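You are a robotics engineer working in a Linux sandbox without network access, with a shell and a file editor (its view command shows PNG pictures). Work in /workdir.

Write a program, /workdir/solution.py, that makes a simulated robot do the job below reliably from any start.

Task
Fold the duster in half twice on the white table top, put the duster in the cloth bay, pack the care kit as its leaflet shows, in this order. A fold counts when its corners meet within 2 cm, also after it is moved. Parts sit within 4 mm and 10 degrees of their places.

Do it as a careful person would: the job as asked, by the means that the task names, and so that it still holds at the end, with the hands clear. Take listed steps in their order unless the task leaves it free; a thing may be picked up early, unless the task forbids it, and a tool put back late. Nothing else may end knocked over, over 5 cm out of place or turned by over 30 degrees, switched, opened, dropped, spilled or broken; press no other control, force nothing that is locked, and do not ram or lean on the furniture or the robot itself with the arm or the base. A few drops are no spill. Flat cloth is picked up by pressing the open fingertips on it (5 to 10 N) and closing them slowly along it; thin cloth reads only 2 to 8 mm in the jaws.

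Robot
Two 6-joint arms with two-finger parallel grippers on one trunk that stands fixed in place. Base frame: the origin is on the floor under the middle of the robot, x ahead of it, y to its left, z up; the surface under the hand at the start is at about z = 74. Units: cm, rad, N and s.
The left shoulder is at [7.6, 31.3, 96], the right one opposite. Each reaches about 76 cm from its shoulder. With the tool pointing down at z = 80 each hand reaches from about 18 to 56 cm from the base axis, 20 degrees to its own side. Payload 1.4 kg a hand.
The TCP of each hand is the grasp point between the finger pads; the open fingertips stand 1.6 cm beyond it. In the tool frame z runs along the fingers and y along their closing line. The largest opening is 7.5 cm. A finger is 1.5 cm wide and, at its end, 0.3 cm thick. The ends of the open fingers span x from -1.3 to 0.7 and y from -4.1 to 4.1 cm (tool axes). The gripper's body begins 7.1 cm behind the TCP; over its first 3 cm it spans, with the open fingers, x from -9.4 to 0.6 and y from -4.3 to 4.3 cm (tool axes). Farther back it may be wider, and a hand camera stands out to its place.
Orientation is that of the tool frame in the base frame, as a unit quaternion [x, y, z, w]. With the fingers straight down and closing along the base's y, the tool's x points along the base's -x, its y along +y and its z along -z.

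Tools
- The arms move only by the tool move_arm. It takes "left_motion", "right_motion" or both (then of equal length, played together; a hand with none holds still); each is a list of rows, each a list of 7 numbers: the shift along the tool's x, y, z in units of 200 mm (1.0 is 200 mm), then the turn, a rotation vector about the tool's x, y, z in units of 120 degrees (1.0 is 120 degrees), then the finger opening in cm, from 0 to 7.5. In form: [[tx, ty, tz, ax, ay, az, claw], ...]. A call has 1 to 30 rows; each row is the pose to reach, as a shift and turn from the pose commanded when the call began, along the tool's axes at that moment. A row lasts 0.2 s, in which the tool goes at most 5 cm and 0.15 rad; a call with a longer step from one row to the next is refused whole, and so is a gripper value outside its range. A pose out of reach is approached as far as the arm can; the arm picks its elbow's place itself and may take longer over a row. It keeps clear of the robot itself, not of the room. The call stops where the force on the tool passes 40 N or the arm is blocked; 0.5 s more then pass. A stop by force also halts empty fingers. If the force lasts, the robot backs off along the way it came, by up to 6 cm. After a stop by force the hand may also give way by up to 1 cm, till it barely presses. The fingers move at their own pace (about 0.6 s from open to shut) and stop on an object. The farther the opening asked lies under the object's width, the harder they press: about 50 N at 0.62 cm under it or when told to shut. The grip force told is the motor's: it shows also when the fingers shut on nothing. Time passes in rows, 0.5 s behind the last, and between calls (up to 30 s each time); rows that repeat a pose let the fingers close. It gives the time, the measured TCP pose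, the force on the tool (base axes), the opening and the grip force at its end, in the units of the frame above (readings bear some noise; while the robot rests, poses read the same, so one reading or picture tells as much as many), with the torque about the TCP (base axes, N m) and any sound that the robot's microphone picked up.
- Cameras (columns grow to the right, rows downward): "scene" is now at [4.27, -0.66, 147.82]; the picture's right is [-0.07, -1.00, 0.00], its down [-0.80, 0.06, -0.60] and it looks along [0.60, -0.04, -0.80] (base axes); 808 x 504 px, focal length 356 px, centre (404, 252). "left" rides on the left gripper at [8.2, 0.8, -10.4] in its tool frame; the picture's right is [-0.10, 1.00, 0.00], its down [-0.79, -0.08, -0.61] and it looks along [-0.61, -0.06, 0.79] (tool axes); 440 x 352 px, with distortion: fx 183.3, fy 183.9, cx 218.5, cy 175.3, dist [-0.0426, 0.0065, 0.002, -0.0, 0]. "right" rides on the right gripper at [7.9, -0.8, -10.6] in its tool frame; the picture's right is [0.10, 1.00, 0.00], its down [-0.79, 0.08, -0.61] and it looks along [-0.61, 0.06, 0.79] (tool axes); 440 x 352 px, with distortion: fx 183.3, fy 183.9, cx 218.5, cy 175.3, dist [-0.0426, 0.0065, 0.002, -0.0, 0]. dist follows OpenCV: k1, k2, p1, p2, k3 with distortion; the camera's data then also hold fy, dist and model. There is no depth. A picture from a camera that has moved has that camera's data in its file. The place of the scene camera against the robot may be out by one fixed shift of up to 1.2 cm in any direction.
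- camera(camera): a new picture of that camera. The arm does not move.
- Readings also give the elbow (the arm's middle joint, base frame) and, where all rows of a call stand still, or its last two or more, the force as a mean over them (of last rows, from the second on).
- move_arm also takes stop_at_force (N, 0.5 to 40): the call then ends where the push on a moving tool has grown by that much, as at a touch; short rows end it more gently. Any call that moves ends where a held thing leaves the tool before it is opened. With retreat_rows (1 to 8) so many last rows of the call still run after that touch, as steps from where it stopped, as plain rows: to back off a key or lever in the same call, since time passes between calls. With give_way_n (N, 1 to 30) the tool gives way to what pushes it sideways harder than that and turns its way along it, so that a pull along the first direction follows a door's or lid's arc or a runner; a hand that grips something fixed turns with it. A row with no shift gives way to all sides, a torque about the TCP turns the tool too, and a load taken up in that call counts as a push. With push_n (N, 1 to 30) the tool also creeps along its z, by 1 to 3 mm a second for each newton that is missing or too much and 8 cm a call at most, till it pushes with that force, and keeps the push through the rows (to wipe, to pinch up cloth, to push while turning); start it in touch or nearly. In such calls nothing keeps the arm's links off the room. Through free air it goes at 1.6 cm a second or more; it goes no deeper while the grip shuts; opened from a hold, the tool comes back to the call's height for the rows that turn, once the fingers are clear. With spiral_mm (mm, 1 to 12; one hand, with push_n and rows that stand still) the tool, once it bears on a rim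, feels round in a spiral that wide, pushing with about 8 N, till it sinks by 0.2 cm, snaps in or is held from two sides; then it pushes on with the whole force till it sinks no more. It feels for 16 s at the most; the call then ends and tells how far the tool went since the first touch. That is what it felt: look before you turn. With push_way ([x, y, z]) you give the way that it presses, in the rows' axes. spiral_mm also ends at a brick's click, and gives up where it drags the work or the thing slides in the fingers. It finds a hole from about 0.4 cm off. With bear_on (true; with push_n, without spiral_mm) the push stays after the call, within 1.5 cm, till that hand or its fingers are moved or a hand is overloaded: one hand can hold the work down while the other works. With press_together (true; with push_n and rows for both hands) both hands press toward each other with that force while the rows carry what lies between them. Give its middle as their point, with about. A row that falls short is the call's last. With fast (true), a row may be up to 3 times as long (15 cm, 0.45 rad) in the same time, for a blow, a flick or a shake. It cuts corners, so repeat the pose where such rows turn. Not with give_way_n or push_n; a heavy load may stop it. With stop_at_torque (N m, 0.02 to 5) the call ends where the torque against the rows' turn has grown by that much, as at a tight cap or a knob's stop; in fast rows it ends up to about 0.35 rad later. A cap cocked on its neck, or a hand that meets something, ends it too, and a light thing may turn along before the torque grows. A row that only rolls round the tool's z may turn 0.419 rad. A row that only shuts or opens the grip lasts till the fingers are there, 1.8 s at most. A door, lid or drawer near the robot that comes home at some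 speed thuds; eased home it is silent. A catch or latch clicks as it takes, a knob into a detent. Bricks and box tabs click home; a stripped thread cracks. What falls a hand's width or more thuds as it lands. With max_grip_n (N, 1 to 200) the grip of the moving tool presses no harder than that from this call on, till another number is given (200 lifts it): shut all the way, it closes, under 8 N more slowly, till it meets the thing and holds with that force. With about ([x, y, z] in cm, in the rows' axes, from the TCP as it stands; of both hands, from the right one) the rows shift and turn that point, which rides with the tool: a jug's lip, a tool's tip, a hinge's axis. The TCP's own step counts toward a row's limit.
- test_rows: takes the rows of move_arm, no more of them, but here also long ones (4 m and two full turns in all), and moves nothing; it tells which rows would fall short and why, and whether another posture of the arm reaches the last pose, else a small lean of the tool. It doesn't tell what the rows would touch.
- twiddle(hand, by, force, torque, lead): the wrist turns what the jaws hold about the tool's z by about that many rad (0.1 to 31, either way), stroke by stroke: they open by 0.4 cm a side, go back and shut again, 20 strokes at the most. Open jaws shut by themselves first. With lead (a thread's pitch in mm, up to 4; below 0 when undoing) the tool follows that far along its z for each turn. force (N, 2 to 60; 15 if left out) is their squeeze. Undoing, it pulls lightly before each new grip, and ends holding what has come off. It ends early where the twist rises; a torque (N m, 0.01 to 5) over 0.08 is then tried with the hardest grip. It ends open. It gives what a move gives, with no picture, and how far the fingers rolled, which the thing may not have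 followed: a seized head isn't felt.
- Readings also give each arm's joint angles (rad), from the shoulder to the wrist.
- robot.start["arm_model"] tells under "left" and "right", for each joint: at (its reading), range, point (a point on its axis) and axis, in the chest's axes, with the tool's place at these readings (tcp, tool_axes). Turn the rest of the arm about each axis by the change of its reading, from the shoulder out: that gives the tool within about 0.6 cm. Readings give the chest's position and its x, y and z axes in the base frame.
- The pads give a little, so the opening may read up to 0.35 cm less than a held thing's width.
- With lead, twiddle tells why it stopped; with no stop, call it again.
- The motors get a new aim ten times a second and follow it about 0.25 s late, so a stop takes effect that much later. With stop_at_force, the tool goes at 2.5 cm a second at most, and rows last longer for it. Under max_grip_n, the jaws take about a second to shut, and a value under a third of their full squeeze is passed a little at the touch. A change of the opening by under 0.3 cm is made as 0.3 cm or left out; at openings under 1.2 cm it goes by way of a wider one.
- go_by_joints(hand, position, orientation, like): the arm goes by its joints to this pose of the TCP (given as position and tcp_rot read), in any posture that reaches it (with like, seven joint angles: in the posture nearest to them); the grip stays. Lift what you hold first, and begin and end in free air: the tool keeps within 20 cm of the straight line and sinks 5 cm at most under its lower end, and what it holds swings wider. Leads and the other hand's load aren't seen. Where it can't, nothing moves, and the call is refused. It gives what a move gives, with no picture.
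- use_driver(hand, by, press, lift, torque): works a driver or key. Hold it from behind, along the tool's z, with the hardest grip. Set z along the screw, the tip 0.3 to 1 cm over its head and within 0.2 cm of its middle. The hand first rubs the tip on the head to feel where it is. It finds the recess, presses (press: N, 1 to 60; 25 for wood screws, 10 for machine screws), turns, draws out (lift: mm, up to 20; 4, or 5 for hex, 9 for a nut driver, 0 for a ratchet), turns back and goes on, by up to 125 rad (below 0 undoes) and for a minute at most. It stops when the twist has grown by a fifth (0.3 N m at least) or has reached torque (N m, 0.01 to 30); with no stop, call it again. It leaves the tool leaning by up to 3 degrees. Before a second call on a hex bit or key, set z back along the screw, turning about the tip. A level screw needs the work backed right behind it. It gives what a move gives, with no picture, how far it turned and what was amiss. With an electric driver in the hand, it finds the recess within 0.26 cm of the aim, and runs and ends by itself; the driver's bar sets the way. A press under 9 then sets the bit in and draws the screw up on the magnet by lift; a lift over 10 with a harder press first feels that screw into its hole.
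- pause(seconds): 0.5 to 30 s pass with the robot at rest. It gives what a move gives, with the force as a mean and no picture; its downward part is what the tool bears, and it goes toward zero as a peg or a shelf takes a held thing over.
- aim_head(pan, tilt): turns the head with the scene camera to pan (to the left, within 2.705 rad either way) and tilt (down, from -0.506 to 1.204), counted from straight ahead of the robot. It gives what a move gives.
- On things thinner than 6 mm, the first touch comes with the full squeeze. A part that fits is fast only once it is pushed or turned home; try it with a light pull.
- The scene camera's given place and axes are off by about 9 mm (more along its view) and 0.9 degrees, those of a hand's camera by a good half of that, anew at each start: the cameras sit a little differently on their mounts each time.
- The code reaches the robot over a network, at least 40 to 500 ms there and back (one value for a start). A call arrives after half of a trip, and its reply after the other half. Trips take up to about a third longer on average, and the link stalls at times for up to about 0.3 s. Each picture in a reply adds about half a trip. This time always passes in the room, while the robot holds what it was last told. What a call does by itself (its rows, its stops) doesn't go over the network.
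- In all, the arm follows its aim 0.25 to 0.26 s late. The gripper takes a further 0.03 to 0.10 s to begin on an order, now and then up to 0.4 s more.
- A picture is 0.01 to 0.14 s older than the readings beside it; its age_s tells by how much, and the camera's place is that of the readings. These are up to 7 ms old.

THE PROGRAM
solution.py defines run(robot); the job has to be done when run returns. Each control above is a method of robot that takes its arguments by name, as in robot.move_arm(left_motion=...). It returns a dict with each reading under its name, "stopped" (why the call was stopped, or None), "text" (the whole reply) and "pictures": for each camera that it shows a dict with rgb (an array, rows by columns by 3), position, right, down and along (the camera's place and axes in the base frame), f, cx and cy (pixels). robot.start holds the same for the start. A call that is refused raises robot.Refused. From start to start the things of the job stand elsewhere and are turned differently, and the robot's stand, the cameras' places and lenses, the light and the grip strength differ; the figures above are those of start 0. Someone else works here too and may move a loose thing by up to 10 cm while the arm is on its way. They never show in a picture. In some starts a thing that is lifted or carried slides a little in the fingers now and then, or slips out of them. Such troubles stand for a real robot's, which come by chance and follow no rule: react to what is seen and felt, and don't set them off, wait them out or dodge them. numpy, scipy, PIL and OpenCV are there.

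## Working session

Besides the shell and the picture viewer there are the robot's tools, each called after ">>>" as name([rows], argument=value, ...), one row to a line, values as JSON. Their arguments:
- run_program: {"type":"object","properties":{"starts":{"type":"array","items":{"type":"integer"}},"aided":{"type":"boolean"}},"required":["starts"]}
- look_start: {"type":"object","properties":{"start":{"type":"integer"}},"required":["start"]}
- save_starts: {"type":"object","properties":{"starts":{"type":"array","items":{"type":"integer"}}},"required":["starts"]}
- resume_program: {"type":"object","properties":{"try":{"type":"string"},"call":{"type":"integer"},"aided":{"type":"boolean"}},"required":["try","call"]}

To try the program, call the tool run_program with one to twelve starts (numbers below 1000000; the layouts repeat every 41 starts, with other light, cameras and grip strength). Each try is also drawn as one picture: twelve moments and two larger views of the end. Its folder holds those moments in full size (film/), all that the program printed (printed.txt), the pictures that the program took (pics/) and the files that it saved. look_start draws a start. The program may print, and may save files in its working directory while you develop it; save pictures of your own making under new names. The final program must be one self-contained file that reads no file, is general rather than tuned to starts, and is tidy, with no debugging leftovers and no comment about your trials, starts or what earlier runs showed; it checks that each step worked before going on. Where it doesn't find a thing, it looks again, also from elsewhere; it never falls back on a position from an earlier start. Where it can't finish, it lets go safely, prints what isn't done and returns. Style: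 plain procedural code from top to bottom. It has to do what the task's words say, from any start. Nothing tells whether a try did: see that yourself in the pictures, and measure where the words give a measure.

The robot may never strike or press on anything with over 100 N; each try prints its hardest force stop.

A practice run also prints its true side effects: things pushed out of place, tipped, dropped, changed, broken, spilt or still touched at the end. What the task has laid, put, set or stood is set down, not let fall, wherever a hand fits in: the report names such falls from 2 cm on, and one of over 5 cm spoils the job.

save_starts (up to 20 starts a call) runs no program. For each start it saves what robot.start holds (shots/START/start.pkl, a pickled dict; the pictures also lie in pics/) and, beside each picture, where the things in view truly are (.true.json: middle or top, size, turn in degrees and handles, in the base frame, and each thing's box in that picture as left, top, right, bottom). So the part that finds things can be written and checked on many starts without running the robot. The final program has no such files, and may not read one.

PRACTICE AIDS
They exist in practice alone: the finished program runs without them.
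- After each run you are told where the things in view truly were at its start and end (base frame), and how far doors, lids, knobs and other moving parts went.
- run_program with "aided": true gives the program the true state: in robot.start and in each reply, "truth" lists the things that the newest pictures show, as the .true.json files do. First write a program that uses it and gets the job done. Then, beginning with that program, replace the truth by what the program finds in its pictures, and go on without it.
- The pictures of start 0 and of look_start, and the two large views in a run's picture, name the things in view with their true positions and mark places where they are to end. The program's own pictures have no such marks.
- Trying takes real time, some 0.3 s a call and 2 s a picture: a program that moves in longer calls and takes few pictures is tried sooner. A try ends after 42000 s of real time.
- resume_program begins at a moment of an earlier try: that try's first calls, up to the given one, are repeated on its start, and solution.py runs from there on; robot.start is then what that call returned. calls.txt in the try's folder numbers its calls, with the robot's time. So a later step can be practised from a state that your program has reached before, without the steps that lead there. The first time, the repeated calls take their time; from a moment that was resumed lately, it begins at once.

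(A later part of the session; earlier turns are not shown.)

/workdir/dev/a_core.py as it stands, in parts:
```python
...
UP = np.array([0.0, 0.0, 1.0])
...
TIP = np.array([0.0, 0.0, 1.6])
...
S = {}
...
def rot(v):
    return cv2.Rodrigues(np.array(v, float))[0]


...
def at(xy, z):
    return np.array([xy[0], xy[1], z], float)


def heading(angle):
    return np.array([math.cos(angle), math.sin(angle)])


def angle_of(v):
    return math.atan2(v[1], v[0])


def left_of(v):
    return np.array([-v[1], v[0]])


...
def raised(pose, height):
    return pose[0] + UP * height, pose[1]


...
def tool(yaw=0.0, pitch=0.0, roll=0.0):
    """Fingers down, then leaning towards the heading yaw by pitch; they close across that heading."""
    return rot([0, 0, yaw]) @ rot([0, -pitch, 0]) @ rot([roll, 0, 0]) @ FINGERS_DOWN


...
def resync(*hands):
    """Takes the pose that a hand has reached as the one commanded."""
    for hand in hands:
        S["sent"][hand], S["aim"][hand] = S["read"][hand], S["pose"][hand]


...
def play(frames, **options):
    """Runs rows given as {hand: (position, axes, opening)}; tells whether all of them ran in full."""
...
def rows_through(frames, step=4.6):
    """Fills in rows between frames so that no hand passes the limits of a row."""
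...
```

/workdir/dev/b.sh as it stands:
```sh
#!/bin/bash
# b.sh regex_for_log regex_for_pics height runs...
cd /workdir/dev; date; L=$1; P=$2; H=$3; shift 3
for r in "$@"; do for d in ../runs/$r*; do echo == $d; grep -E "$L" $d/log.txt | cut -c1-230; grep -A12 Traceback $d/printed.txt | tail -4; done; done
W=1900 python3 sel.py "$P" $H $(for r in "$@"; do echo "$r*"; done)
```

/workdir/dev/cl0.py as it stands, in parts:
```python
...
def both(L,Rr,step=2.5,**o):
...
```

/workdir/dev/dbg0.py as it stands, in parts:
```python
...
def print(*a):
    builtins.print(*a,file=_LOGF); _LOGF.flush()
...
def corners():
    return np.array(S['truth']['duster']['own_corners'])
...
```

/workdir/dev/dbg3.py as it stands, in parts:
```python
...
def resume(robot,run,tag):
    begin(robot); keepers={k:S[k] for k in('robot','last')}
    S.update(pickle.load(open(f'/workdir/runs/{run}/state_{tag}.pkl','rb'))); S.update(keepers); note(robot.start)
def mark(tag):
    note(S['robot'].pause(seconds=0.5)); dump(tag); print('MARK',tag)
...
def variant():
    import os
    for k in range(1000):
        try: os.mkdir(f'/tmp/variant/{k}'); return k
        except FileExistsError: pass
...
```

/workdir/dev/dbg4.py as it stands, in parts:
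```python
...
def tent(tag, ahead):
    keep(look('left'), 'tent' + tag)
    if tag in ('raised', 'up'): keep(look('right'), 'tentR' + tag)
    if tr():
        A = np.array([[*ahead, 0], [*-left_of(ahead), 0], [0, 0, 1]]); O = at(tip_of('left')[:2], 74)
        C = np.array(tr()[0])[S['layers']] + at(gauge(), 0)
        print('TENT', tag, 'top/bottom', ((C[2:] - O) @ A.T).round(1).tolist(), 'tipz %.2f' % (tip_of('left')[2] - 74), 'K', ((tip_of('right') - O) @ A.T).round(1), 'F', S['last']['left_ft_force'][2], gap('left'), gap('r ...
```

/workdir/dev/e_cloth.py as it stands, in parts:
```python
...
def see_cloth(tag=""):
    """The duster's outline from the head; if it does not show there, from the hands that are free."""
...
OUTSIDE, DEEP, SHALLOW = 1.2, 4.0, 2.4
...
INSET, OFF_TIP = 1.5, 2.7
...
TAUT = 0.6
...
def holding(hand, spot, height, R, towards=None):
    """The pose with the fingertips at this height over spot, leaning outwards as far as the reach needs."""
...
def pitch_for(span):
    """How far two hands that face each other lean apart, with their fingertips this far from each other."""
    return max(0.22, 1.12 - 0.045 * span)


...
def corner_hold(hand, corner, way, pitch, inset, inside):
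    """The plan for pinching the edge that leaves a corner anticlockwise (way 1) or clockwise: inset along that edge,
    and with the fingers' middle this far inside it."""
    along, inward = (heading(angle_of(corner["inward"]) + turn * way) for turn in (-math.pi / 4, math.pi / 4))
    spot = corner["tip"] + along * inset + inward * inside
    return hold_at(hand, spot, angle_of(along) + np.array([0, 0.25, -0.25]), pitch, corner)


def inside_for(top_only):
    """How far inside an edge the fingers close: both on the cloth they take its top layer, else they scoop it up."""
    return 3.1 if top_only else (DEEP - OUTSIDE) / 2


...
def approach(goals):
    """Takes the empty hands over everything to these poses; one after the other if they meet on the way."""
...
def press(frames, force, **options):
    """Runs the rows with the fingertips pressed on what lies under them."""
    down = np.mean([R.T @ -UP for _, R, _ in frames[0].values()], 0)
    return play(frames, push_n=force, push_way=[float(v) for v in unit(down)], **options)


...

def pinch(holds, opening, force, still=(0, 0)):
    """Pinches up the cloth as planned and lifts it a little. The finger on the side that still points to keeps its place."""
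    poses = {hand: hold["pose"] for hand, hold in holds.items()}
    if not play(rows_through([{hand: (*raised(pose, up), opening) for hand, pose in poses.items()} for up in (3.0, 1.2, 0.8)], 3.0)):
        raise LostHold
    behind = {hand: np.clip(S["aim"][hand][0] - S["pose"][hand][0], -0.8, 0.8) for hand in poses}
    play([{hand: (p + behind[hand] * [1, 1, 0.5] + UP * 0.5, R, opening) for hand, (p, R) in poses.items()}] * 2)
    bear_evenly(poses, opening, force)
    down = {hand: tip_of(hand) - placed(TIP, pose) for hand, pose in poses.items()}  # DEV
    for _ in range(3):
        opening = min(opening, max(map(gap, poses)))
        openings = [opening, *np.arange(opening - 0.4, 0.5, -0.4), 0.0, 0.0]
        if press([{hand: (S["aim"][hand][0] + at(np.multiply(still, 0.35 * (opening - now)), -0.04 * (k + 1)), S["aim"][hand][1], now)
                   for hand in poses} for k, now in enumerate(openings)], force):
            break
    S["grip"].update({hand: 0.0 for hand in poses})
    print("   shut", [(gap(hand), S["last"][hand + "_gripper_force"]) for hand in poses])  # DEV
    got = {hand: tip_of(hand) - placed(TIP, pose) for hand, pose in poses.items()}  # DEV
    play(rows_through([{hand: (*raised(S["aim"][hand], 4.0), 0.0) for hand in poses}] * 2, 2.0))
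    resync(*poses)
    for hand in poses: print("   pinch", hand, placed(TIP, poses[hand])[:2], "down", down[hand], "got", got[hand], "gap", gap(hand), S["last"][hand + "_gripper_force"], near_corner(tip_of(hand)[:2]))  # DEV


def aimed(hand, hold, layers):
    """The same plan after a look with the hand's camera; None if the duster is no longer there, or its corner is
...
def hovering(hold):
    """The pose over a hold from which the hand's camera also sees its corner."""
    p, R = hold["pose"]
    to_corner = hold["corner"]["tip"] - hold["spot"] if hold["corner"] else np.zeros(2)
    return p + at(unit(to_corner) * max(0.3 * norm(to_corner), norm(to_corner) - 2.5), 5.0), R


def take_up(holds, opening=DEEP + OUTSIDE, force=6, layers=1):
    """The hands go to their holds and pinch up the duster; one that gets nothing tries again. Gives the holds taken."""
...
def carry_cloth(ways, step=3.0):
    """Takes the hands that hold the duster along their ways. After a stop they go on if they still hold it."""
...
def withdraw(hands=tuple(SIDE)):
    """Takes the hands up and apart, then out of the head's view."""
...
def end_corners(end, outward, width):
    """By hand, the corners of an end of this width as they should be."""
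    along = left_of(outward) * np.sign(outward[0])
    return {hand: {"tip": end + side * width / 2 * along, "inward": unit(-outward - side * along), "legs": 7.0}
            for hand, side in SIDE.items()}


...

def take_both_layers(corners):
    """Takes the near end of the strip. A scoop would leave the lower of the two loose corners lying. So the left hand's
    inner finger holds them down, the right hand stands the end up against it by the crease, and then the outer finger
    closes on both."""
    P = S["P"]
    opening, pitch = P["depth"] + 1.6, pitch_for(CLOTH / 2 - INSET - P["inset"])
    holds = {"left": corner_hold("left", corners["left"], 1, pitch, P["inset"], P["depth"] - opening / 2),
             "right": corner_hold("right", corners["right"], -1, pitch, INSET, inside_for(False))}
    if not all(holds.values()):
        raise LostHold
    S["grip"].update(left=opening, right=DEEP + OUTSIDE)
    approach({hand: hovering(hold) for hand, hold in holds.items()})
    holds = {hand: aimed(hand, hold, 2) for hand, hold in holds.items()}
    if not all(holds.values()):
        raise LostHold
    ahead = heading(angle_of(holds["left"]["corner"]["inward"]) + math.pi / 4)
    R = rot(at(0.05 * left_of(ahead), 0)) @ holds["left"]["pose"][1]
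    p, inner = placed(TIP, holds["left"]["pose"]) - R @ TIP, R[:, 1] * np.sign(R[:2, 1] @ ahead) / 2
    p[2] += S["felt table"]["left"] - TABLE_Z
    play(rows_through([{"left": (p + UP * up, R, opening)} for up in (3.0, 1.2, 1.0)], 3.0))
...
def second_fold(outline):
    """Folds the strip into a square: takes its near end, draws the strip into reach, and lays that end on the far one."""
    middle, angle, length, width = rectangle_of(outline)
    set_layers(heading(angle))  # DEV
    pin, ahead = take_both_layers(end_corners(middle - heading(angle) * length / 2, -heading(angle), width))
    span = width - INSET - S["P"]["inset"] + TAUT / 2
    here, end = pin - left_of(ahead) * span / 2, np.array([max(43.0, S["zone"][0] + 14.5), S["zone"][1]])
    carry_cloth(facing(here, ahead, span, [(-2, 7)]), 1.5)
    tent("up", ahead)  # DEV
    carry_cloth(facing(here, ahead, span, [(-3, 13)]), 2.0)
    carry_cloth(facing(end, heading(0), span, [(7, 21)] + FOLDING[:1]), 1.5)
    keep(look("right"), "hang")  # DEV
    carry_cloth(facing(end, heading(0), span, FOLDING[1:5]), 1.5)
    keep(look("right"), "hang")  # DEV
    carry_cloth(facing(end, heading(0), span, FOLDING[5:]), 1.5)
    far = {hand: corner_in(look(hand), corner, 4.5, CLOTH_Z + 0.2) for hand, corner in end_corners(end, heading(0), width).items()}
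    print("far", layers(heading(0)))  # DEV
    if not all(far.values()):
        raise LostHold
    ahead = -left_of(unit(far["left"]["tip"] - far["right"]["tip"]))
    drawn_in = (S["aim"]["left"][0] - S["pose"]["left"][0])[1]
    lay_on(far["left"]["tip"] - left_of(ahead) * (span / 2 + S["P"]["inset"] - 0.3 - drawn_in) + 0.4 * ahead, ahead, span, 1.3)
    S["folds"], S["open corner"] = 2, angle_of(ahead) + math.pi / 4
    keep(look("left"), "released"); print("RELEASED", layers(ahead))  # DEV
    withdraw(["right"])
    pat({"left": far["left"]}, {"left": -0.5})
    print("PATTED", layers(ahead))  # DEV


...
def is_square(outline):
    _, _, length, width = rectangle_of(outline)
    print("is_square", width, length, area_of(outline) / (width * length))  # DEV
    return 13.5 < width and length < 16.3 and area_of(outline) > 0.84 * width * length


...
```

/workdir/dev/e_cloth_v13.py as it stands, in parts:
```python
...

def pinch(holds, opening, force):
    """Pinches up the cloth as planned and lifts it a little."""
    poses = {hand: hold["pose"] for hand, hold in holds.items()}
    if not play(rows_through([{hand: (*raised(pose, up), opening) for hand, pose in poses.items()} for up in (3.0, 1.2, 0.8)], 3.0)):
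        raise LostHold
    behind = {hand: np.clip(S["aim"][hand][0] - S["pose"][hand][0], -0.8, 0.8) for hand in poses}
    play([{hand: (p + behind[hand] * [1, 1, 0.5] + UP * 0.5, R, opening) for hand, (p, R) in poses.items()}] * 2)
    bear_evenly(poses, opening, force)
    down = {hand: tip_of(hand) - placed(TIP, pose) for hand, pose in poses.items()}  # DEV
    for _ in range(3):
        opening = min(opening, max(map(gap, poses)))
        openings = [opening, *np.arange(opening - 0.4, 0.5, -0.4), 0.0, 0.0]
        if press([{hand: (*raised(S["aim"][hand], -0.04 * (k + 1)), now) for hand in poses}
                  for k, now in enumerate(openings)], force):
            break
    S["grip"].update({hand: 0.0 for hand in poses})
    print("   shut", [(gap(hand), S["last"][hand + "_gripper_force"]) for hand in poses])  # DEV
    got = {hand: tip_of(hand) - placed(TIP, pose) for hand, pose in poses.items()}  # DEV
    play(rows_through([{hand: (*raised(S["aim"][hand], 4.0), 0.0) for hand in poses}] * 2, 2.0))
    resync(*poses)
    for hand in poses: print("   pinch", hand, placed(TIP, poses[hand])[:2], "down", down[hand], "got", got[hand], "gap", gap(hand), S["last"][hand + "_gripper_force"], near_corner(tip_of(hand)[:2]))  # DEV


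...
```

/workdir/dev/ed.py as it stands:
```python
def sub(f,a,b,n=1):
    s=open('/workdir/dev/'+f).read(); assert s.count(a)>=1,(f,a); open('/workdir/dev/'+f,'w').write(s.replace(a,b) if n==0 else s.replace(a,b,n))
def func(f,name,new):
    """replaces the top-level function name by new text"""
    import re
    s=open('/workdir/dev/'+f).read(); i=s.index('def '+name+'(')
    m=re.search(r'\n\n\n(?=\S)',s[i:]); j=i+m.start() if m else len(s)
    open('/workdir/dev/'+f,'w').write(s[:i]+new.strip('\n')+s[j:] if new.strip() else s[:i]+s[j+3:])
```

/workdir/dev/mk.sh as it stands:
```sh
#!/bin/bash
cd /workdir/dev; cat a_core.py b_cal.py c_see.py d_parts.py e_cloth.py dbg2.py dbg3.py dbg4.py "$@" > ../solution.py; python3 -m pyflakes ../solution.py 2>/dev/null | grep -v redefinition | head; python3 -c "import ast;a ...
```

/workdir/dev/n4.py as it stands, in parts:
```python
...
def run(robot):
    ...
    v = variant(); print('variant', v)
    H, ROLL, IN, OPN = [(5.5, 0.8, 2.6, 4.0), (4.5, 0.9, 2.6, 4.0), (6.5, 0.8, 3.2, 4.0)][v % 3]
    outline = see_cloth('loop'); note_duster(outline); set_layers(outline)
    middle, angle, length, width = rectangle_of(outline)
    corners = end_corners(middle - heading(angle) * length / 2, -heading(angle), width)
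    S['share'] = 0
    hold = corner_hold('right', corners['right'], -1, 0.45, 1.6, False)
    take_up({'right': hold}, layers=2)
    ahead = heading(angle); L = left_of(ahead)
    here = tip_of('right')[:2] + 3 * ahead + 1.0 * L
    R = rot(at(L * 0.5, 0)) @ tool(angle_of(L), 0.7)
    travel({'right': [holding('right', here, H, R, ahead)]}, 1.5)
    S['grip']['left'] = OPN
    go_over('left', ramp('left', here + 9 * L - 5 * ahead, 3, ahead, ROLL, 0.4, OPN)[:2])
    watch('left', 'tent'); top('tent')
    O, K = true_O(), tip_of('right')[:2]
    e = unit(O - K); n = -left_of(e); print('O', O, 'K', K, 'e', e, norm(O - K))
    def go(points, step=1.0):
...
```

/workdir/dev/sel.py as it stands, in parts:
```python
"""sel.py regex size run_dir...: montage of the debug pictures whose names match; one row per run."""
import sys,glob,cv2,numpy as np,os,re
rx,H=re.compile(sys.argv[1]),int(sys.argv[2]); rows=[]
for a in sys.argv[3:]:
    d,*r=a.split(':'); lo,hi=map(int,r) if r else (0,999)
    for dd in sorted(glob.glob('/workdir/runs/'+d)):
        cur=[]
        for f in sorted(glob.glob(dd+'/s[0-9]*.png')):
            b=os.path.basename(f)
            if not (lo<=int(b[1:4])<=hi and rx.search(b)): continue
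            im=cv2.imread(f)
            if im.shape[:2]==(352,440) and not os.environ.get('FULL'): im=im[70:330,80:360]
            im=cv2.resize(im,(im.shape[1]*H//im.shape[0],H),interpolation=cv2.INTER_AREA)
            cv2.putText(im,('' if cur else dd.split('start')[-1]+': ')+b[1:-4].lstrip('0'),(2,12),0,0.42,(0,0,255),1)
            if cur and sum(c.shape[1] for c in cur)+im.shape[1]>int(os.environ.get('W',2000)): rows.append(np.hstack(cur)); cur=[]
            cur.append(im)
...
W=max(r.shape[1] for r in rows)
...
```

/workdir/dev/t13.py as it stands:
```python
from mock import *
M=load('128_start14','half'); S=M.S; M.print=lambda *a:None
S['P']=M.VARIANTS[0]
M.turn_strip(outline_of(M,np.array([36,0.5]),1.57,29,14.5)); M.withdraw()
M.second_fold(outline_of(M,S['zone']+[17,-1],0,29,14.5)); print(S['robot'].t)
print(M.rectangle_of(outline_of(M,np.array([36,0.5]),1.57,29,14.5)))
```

View /tmp/m.png

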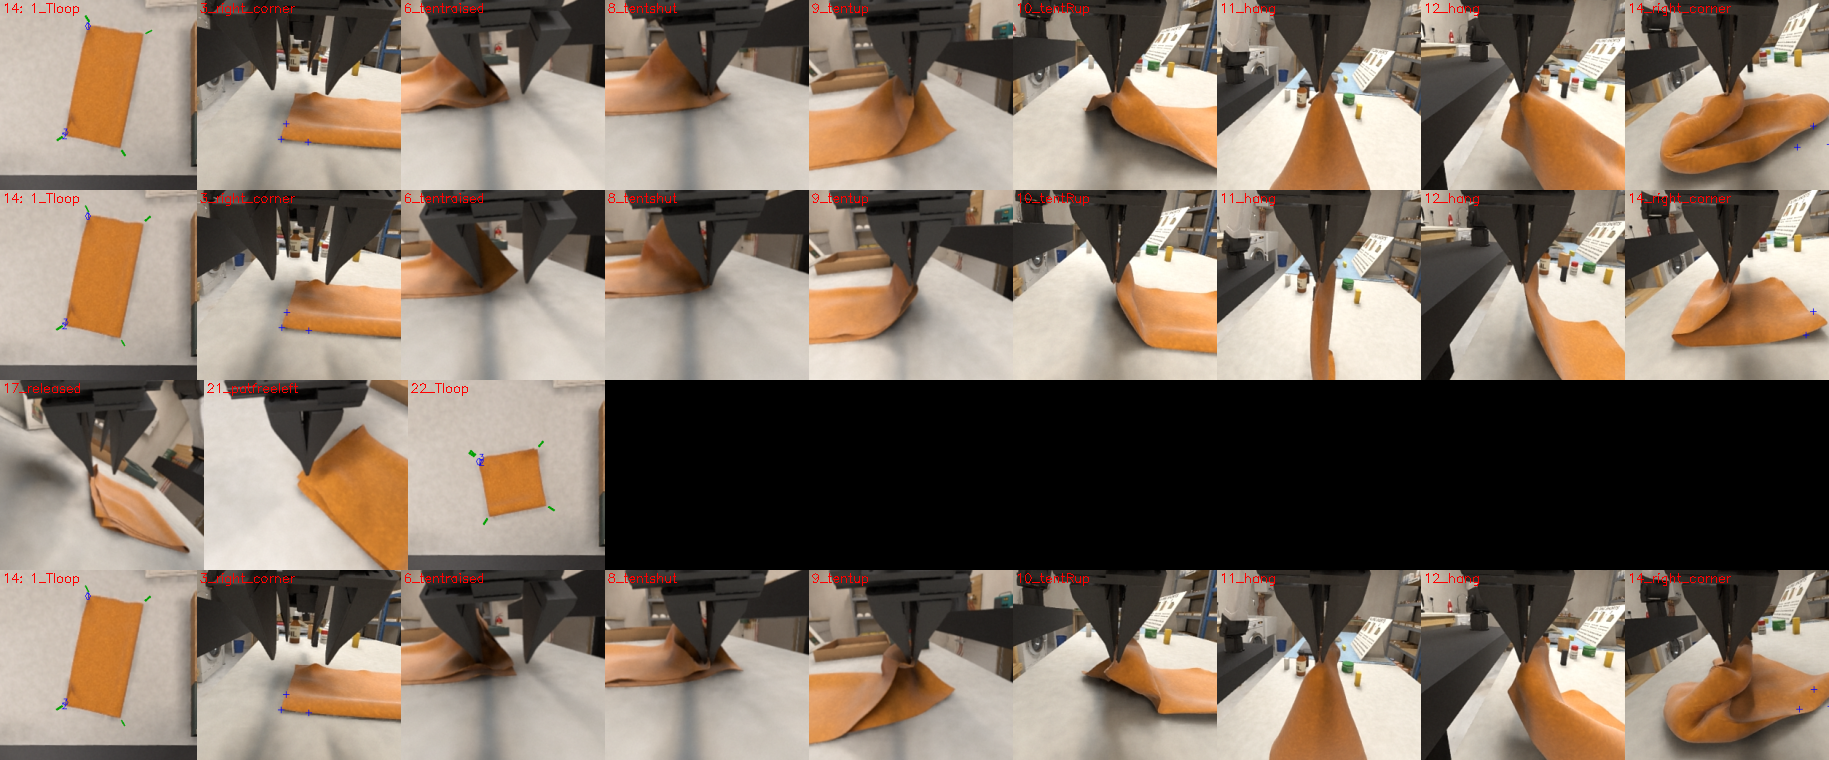

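```bash
cd /workdir/dev; cat > /tmp/e.py <<'E'
from ed import *
f='e_cloth.py'
func(f,'take_both_layers','''def take_both_layers(corners, ahead):
    """Takes the near end of the strip. A scoop would leave the lower of the two loose corners lying. So the right hand
    takes the crease and stands the end up against the left hand's inner finger; then the outer finger closes on both."""
    P = S["P"]
    opening, pitch = P["depth"] + 1.8, pitch_for(10.6)
    drawn = dict(corners["left"], tip=corners["left"]["tip"] - 1.5 * ahead - 1.8 * left_of(ahead),
                 inward=heading(angle_of(ahead) - 0.65), legs=4.75)
    holds = {"left": corner_hold("left", drawn, 1, pitch, P["inset"], P["depth"] - opening / 2),
             "right": corner_hold("right", corners["right"], -1, pitch, INSET, inside_for(False))}
    if not all(holds.values()):
        raise LostHold
    S["grip"].update(left=opening, right=DEEP + OUTSIDE)
    approach({"left": raised(hovering(holds["left"]), 0.0), "right": hovering(holds["right"])})
    take_up({"right": holds["right"]}, layers=2)
    hold = aimed("left", holds["left"], 2)
    if hold is None:
        raise LostHold
    R = rot(at(-P["tilt"] * left_of(ahead), P["yaw"])) @ hold["pose"][1]
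    inner = R[:, 1] * np.sign(R[:2, 1] @ ahead) / 2
    fence = hold["spot"] + heading(angle_of(hold["corner"]["inward"]) + math.pi / 4) * opening / 2
    p = at(fence, S["felt table"]["left"] + 0.8 + 2 * inner[2] * opening) - inner * opening - R @ TIP
    play(rows_through([{"left": (p + UP * up, R, opening)} for up in (3.0, 0.6, 0.4)], 3.0))
    p = p + np.clip(S["aim"]["left"][0] - S["pose"]["left"][0], -0.8, 0.8) * [1, 1, 0]
    play([{"left": (p, R, opening)}] * 2)
    tent("crease", ahead)  # DEV
    carry_cloth({"right": [holding("right", fence + P["K"][0] * ahead - P["K"][1] * left_of(ahead), P["K"][2],
                                   rot(at(0.4 * left_of(ahead), 0)) @ tool(angle_of(left_of(ahead)), 0.9), ahead)]}, 1.0)
    tent("raised", ahead)  # DEV
    play([{"left": (p + inner * (opening - now), R, float(now))} for now in [*np.arange(opening, 0.5, -0.35), 0, 0, 0]])
    tent("shut", ahead)  # DEV
    return fence
''')
sub(f,'''    pin, ahead = take_both_layers(end_corners(middle - heading(angle) * length / 2, -heading(angle), width))''','''    ahead = heading(angle)
    pin = take_both_layers(end_corners(middle - ahead * length / 2, -ahead, width), ahead)''')
sub(f,'''span = width - INSET - S["P"]["inset"] + TAUT / 2''','''span = width - INSET - S["P"]["inset"] - 0.4''')
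sub(f,'''(span / 2 + S["P"]["inset"] - 0.3 - drawn_in)''','''(span / 2 + S["P"]["inset"] + 0.4 - drawn_in)''')
sub(f,'''    approach({"left": raised(hovering(holds["left"]), 0.0), "right": hovering(holds["right"])})
    take_up({"right": holds["right"]}, layers=2)
''','''    take_up({"right": holds["right"]}, layers=2)
    approach({"left": hovering(holds["left"])})
''')
sub(f,'''    S["grip"].update(left=opening, right=DEEP + OUTSIDE)
    take_up''','''    S["grip"]["left"] = opening
    take_up''')
sub(f,'''def pinch(holds, opening, force, still=(0, 0)):
    """Pinches up the cloth as planned and lifts it a little. The finger on the side that still points to keeps its place."""''','''def pinch(holds, opening, force):
    """Pinches up the cloth as planned and lifts it a little."""''')
sub(f,'''        if press([{hand: (S["aim"][hand][0] + at(np.multiply(still, 0.35 * (opening - now)), -0.04 * (k + 1)), S["aim"][hand][1], now)
                   for hand in poses} for k, now in enumerate(openings)], force):''','''        if press([{hand: (*raised(S["aim"][hand], -0.04 * (k + 1)), now) for hand in poses}
                  for k, now in enumerate(openings)], force):''')
sub(f,'''- 1.5 * ahead - 1.8 * left_of(ahead),''','''- 2.8 * ahead - 2.0 * left_of(ahead),''')
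E
PYTHONPATH=. python3 /tmp/e.py
cat > w2.py <<'E'

VARIANTS = [dict(depth=3.3, inset=1.2, tilt=0, yaw=0, K=(7.5, 5.5, 5.5)), dict(depth=3.3, inset=1.2, tilt=0.25, yaw=0.35, K=(5.0, 5.6, 8.5)),
            dict(depth=2.6, inset=1.0, tilt=0, yaw=0.35, K=(7.5, 5.5, 6.5))]
def run(robot):
    resume(robot, '129_start14', 'turned'); resync('left', 'right')
    outline = see_cloth('loop')
    S['P'] = VARIANTS[variant() % len(VARIANTS)]; print(S['P'])
    try:
        second_fold(outline); withdraw(); outline = see_cloth('loop'); is_square(outline); mark('square')
    except LostHold:
        print('LOST')
E
./mk.sh w2.py; python3 t13.py; rm -rf /tmp/variant; mkdir -p /tmp/variant
```

```text
102.2
(array([36. ,  0.5]), -1.5715926119608303, 29.0, 14.50000286102295)
```

>>> resume_program(try="129_start14", call=285, aided=true)

```text
start 14: the program ran to its end; ended at 529 s after 60 calls; force stops 0; side effects: none; picture: runs/133_start14/film.png
truly, at the start (base frame, cm): duster middle [35.6, 2.2, 76.0], its own corners [[30.9, 1.5, 74.1], [37.1, -7.0, 74.1], [29.6, -0.6, 76.0], [33.2, 14.6, 74.1]], 22% lying open; white table top top [51.0, -2.0, 74.0], turned -90.0 degrees; cloth bay top [44.5, -34.5, 74.4], turned -90.0 degrees; worktop oil bottle middle [31.4, 37.7, 79.6], turned 133.0 degrees; green beeswax tin middle [48.7, 27.4, 76.3], turned -168.0 degrees; touch up pot middle [45.0, 39.6, 76.9], turned 2.0 degrees; cork block middle [34.3, 27.7, 77.7], turned 118.0 degrees; brown filler stick middle [22.6, 14.2, 77.0], turned 57.0 degrees; white filler stick middle [23.5, 41.7, 77.0], turned 75.0 degrees; black filler stick middle [34.0, 18.7, 77.0], turned 141.0 degrees; yellow filler stick middle [56.1, 31.6, 77.0], turned -2.0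 degrees; care kit caddy middle [38.1, -34.5, 75.7], turned -90.0 degrees
truly, at the end (base frame, cm): duster middle [38.1, -3.1, 74.7], its own corners [[41.9, 5.7, 74.1], [42.4, 5.4, 74.1], [43.4, 2.6, 74.8], [44.1, 3.2, 74.5]], 26% lying open; white table top top [51.0, -2.0, 74.0], turned -90.0 degrees; cloth bay top [44.5, -34.5, 74.4], turned -90.0 degrees; worktop oil bottle middle [31.4, 37.7, 79.6], turned 133.0 degrees; green beeswax tin middle [53.8, 44.8, 76.3], turned -147.0 degrees; touch up pot middle [45.0, 39.6, 76.9], turned 2.0 degrees; cork block middle [42.3, 49.0, 77.7], turned 118.0 degrees; brown filler stick middle [32.4, 47.2, 77.0], turned 122.0 degrees; white filler stick middle [23.5, 41.7, 77.0], turned 75.0 degrees; black filler stick middle [38.5, 30.8, 77.0], turned -178.0 degrees; yellow filler stick middle [56.1, 31.6, 77.0], turned -2.0 degrees; care kit caddy middle [38.1, -34.5, 75.7], turned -90.0 degrees; folded shorts middle [36.0, 78.8, 76.4], turned -89.0 degrees; folded shorts middle [35.4, 77.9, 74.8], turned -91.0 degrees
```

>>> resume_program(try="129_start14", call=285, aided=true)

```text
start 14: the program ran to its end; ended at 530 s after 60 calls; force stops 0; side effects: none; picture: runs/134_start14/film.png
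truly, at the start (base frame, cm): duster middle [35.6, 2.2, 76.0], its own corners [[30.9, 1.5, 74.1], [37.1, -7.0, 74.1], [29.6, -0.6, 76.0], [33.2, 14.6, 74.1]], 22% lying open; white table top top [51.0, -2.0, 74.0], turned -90.0 degrees; cloth bay top [44.5, -34.5, 74.4], turned -90.0 degrees; worktop oil bottle middle [31.4, 37.7, 79.6], turned 133.0 degrees; green beeswax tin middle [48.7, 27.4, 76.3], turned -168.0 degrees; touch up pot middle [45.0, 39.6, 76.9], turned 2.0 degrees; cork block middle [34.3, 27.7, 77.7], turned 118.0 degrees; brown filler stick middle [22.6, 14.2, 77.0], turned 57.0 degrees; white filler stick middle [23.5, 41.7, 77.0], turned 75.0 degrees; black filler stick middle [34.0, 18.7, 77.0], turned 141.0 degrees; yellow filler stick middle [56.1, 31.6, 77.0], turned -2.0 degrees; care kit caddy middle [38.1, -34.5, 75.7], turned -90.0 degrees
truly, at the end (base frame, cm): duster middle [37.1, -2.8, 74.7], its own corners [[42.5, 4.3, 74.2], [42.5, 4.4, 74.1], [44.0, 2.9, 74.4], [44.0, 3.1, 74.1]], 25% lying open; white table top top [51.0, -2.0, 74.0], turned -90.0 degrees; cloth bay top [44.5, -34.5, 74.4], turned -90.0 degrees; worktop oil bottle middle [31.4, 37.7, 79.6], turned 133.0 degrees; green beeswax tin middle [53.8, 44.8, 76.3], turned -147.0 degrees; touch up pot middle [45.0, 39.6, 76.9], turned 2.0 degrees; cork block middle [42.3, 49.0, 77.7], turned 118.0 degrees; brown filler stick middle [32.4, 47.2, 77.0], turned 122.0 degrees; white filler stick middle [23.5, 41.7, 77.0], turned 75.0 degrees; black filler stick middle [38.5, 30.8, 77.0], turned -178.0 degrees; yellow filler stick middle [56.1, 31.6, 77.0], turned -2.0 degrees; care kit caddy middle [38.1, -34.5, 75.7], turned -90.0 degrees; folded shorts middle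 [36.0, 78.8, 76.4], turned -89.0 degrees; folded shorts middle [35.4, 77.9, 74.8], turned -91.0 degrees
```

>>> resume_program(try="129_start14", call=285, aided=true)

```text
start 14: the program ran to its end; ended at 522 s after 58 calls; force stops 0; side effects: none; picture: runs/135_start14/film.png
truly, at the start (base frame, cm): duster middle [35.6, 2.2, 76.0], its own corners [[30.9, 1.5, 74.1], [37.1, -7.0, 74.1], [29.6, -0.6, 76.0], [33.2, 14.6, 74.1]], 22% lying open; white table top top [51.0, -2.0, 74.0], turned -90.0 degrees; cloth bay top [44.5, -34.5, 74.4], turned -90.0 degrees; worktop oil bottle middle [31.4, 37.7, 79.6], turned 133.0 degrees; green beeswax tin middle [48.7, 27.4, 76.3], turned -168.0 degrees; touch up pot middle [45.0, 39.6, 76.9], turned 2.0 degrees; cork block middle [34.3, 27.7, 77.7], turned 118.0 degrees; brown filler stick middle [22.6, 14.2, 77.0], turned 57.0 degrees; white filler stick middle [23.5, 41.7, 77.0], turned 75.0 degrees; black filler stick middle [34.0, 18.7, 77.0], turned 141.0 degrees; yellow filler stick middle [56.1, 31.6, 77.0], turned -2.0 degrees; care kit caddy middle [38.1, -34.5, 75.7], turned -90.0 degrees
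truly, at the end (base frame, cm): duster middle [37.5, -4.2, 74.6], its own corners [[43.9, 3.0, 74.2], [43.5, 3.7, 74.2], [43.1, 2.5, 74.5], [40.8, 2.3, 74.4]], 27% lying open; white table top top [51.0, -2.0, 74.0], turned -90.0 degrees; cloth bay top [44.5, -34.5, 74.4], turned -90.0 degrees; worktop oil bottle middle [31.4, 37.7, 79.6], turned 133.0 degrees; green beeswax tin middle [53.8, 44.8, 76.3], turned -147.0 degrees; touch up pot middle [45.0, 39.6, 76.9], turned 2.0 degrees; cork block middle [42.3, 49.0, 77.7], turned 118.0 degrees; brown filler stick middle [32.4, 47.2, 77.0], turned 122.0 degrees; white filler stick middle [23.5, 41.7, 77.0], turned 75.0 degrees; black filler stick middle [38.5, 30.8, 77.0], turned -178.0 degrees; yellow filler stick middle [56.1, 31.6, 77.0], turned -2.0 degrees; care kit caddy middle [38.1, -34.5, 75.7], turned -90.0 degrees; folded shorts middle [36.0, 78.8, 76.4], turned -89.0 degrees; folded shorts middle [35.4, 77.9, 74.8], turned -91.0 degrees
```

```bash
cd /workdir/dev; ./b.sh 'depth|TENT|corner left|far \(|RELEASED|PATTED|PLAY|LOST' 'tent(raised|shut|up|Rup|Rraised)|left_corner|released|patfree|Tloop' 190 133 134 135
```

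```text
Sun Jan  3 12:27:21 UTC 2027
== ../runs/133_start14
 434.4 {'depth': 3.3, 'inset': 1.2, 'tilt': 0, 'yaw': 0, 'K': (7.5, 5.5, 5.5)}
 468.8 corner left 0.78 [25.45  7.76] [-1.1 -1.3] 0.06 (2, array([0.2, 0.3])) 
 471.3 TENT crease top/bottom [[-0.5, -0.9, 0.7], [-0.8, -1.4, 0.6]] tipz 0.75 K [3.5 9.8 1.9] F 0.2 5.11 0.22 far [53.5  2.5 74.3]
 473.9 TENT raised top/bottom [[1.1, -0.9, 2.6], [1.1, -0.3, 2.5]] tipz 0.75 K [10.2  4.9  5.3] F 0.4 5.11 0.22 far [53.5  2.6 74.3]
 478.2 TENT shut top/bottom [[0.0, 0.3, 2.6], [0.1, 0.7, 2.7]] tipz 0.58 K [7.9 5.4 5.3] F 0.1 0.11 0.22 far [53.4  2.7 74.3]
 480.1 TENT up top/bottom [[-0.0, 0.4, 8.4], [-0.1, 0.7, 8.5]] tipz 6.36 K [ 0.3 11.5  6.9] F -0.8 0.11 0.22 far [52.2  2.9 74.3]
 491.6 corner left 0.73 [43.    7.65] [ 0.2 -2.4] -0.03 (0, array([-0.3, -0.3])) 
 491.6 far (-0.3 0.3 0.2) (-9.2 1.1 8.1) (-9.2 0.7 8.2) max 12.3
 498.9 RELEASED (-0.5 0.2 0.0) (1.5 -2.4 0.5) (0.8 -3.0 0.8) max 3.5
 515.6 corner left 0.55 [43.2   5.25] [0. 0.] 0.00 (1, array([-0.7,  0.6])) 
 522.3 PATTED (-0.5 0.3 0.0) (1.5 -2.3 0.4) (0.8 -2.9 0.7) max 3.5
== ../runs/134_start14
 434.4 {'depth': 3.3, 'inset': 1.2, 'tilt': 0.25, 'yaw': 0.35, 'K': (5.0, 5.6, 8.5)}
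 468.8 corner left 0.78 [25.45  7.76] [-1.1 -1.3] 0.06 (2, array([0.2, 0.3])) 
 471.9 TENT crease top/bottom [[-0.5, -1.9, 0.6], [-1.2, -2.3, 0.7]] tipz 1.18 K [3.  8.9 1.9] F 1.2 5.11 0.22 far [53.5  2.5 74.3]
 474.5 TENT raised top/bottom [[0.3, -2.2, 2.8], [0.0, -1.3, 3.2]] tipz 1.18 K [7.3 4.2 8.3] F 0.8 5.11 0.22 far [53.5  2.5 74.3]
 478.8 TENT shut top/bottom [[-0.7, -0.6, 3.1], [-0.5, -0.0, 3.6]] tipz 1.54 K [5.5 5.6 8.3] F 0.2 0.15 0.22 far [52.5  3.3 74.3]
 480.7 TENT up top/bottom [[-0.1, -0.7, 8.6], [-0.1, -0.1, 9.1]] tipz 6.78 K [ 0.  11.2  7. ] F -0.5 0.15 0.22 far [51.8  3.3 74.3]
 492.2 corner left 0.71 [43.    7.65] [-0.2 -2.9] -0.08 (1, array([-0.1, -0.3])) 
 492.2 far (0.0 -0.2 0.1) (-8.7 2.2 7.7) (-8.7 1.6 8.2) max 12.1
 499.5 RELEASED (0.0 -0.2 0.1) (1.1 -1.9 0.3) (0.9 -1.9 0.5) max 2.2
 516.0 corner left 0.55 [42.8   4.75] [0. 0.] 0.00 (0, array([-0.2, -0.1])) 
 522.6 PATTED (0.0 -0.1 0.1) (1.5 -1.3 0.0) (1.5 -1.5 0.3) max 2.1
== ../runs/135_start14
 434.4 {'depth': 2.6, 'inset': 1.0, 'tilt': 0, 'yaw': 0.35, 'K': (7.5, 5.5, 6.5)}
 461.7 corner left 0.77 [25.45  7.76] [-0.7 -1.6] 0.06 (2, array([-0.1, -0.1])) 
 464.9 TENT crease top/bottom [[-0.3, -1.5, 0.2], [-0.9, -1.5, 0.1]] tipz 0.70 K [3.3 9.1 1.9] F 0.1 4.44 0.22 far [53.7  2.8 74.3]
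 467.4 TENT raised top/bottom [[2.2, 0.9, 2.0], [0.5, -0.4, 1.4]] tipz 0.69 K [9.7 4.3 6.4] F 2.2 4.44 0.22 far [53.8  2.8 74.3]
 471.3 TENT shut top/bottom [[1.0, 1.3, 2.0], [0.0, -0.1, 1.7]] tipz 0.58 K [8.1 5.4 6.5] F 0.2 0.15 0.22 far [53.8  2.8 74.3]
 473.4 TENT up top/bottom [[0.2, 0.4, 7.4], [-0.0, -0.2, 8.0]] tipz 6.81 K [ 0.2 11.6  6.9] F -0.9 0.15 0.22 far [51.6  3.1 74.3]
 484.8 corner left 0.59 [43.    7.65] [ 0.6 -3.3] -0.03 (1, array([ 0.3, -0.8])) BLUNT
 484.8 far (-0.2 -0.5 0.1) (-10.1 1.5 3.4) (-10.0 2.6 7.0) max 12.5
 492.0 RELEASED (0.3 -0.7 0.0) (-3.0 -1.3 0.2) (-0.5 -1.3 0.3) max 3.4
 508.9 corner left 0.55 [43.6   4.35] [0. 0.] 0.00 (1, array([ 0.1, -0.2])) BLUNT
 515.5 PATTED (0.4 -0.7 0.0) (-2.7 -1.3 0.2) (-0.4 -1.2 0.3) max 3.2
```

View /tmp/m.png

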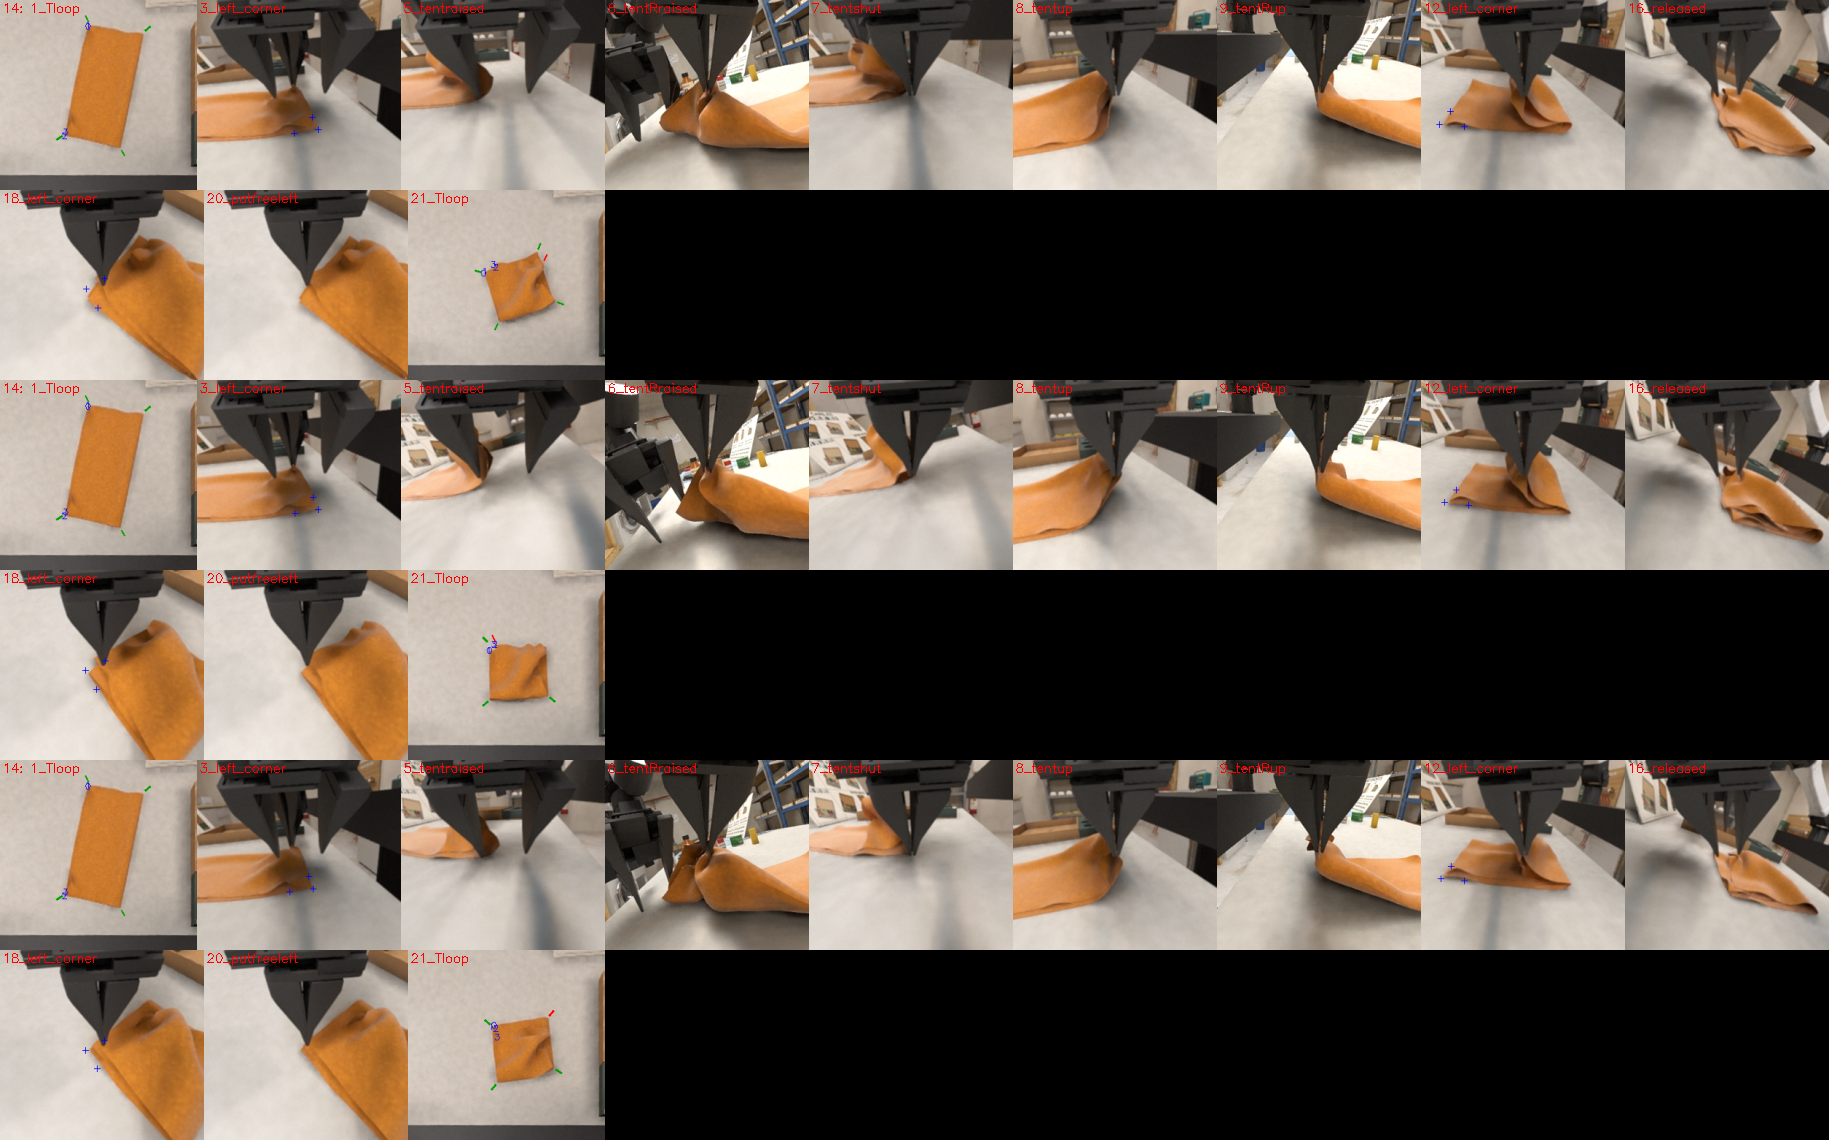

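```bash
cd /workdir/dev; ./b.sh ' down \(|tip-end|corner right|pinch right|pat free' 'hang|right_corner|_down|released' 300 131 133 134
```

```text
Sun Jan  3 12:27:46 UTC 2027
== ../runs/131_start14
 442.4 corner right 0.82 [25.67 -5.22] [-0.1  0. ] -0.03 (3, array([ 4.1, 14. ])) 
 458.0    pinch right [27.27 -4.08] down [ 0.26 -0.01 -0.3 ] got [ 1.97  0.32 -0.28] gap 0.26 56.0 (3, array([ 1. , 14.3]))
 477.4 corner right 0.70 [43.   -7.02] [ 0.7 -0.1] 0.16 (1, array([-1.3, 13.6])) BLUNT
 481.2 down ([[42.3, 6.8, 74.4], [42.5, 6.8, 74.1], [41.5, 4.4, 76.5], [42.3, 4.8, 77.5]], 0.26, 77.5) [0.4, 3.5, 1.3, 3.7, 3.3, 3.9] 0.18 tip [40.64  4.53 75.15]
 481.2 [-0.43 -0.62 -0.65] tip-end [-2.45  5.63] 5.538671684265137
 481.2 down ([[42.3, 6.8, 74.4], [42.5, 6.8, 74.1], [41.5, 4.4, 76.5], [42.3, 4.8, 77.5]], 0.26, 77.5) [0.4, 3.5, 1.3, 3.7, 3.3, 3.9] 0.22 tip [41.67 -6.44 75.56]
 481.2 [-0.45  0.55 -0.7 ] tip-end [-2.37 -5.39] 5.538671684265137
 507.9    pat free left [-1.1  -0.58  3.59] [1.5, 0.3, -0.7] [[-0.2, 0.6, 0.1], [-0.0, 0.5, 0.1], [-0.4, -0.1, 0.6], [0.9, 0.0, 0.1]]
== ../runs/133_start14
 441.6 corner right 0.80 [25.67 -5.22] [0.  0.1] -0.03 (3, array([ 4. , 13.9])) 
 462.1    pinch right [27.37 -3.98] down [ 0.23 -0.08 -0.3 ] got [ 0.88  0.69 -0.26] gap 0.22 54.4 (3, array([ 3.2, 13.8]))
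 491.6 corner right 0.69 [43.   -7.02] [ 1.3 -1.4] 0.16 (1, array([-1.1, 13.1])) 
 495.4 down ([[42.1, 5.4, 74.2], [42.5, 5.3, 74.1], [42.5, 2.2, 77.1], [42.4, 2.6, 76.9]], 0.24, 78.1) [0.4, 4.3, 0.5, 3.9, 4.3, 3.9] 0.11 tip [41.15  3.52 75.18]
 495.4 [-0.45 -0.6  -0.66] tip-end [-2.58  5.88] 5.788671684265137
 495.4 down ([[42.1, 5.4, 74.2], [42.5, 5.3, 74.1], [42.5, 2.2, 77.1], [42.4, 2.6, 76.9]], 0.24, 78.1) [0.4, 4.3, 0.5, 3.9, 4.3, 3.9] 0.22 tip [41.95 -7.78 75.6 ]
 495.4 [-0.44  0.53 -0.72] tip-end [-2.69 -5.44] 5.788671684265137
 522.3    pat free left [-1.1  -0.7   3.62] [2.9, -1.5, -0.6] [[-1.2, 0.9, 0.1], [-0.7, 0.6, 0.1], [0.3, -2.2, 0.8], [1.0, -1.6, 0.5]]
== ../runs/134_start14
 441.6 corner right 0.80 [25.67 -5.22] [0.  0.1] -0.03 (3, array([ 4. , 13.9])) 
 462.1    pinch right [27.37 -3.98] down [ 0.23 -0.08 -0.3 ] got [ 0.88  0.69 -0.26] gap 0.22 54.4 (3, array([ 3.2, 13.8]))
 492.2 corner right 0.76 [43.   -7.02] [-0.2 -3.1] 0.00 (0, array([-0.1, 14.4])) 
 496.0 down ([[42.5, 4.1, 74.3], [42.5, 4.4, 74.2], [42.1, 2.7, 77.2], [41.8, 3.2, 76.7]], 0.24, 78.2) [0.3, 3.5, 0.8, 2.7, 3.2, 2.9] 0.15 tip [40.71  3.17 75.2 ]
 496.0 [-0.5  -0.57 -0.66] tip-end [-2.49  5.73] 5.788671684265137
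 496.0 down ([[42.5, 4.1, 74.3], [42.5, 4.4, 74.2], [42.1, 2.7, 77.2], [41.8, 3.2, 76.7]], 0.24, 78.2) [0.3, 3.5, 0.8, 2.7, 3.2, 2.9] 0.22 tip [40.7  -7.87 75.56]
 496.0 [-0.46  0.57 -0.68] tip-end [-2.5  -5.31] 5.788671684265137
 522.6    pat free left [-1.16 -0.56  3.49] [0.6, 0.4, 0.0] [[-0.2, 0.0, 0.2], [-0.2, 0.1, 0.1], [1.3, -1.4, 0.4], [1.3, -1.2, 0.1]]
```

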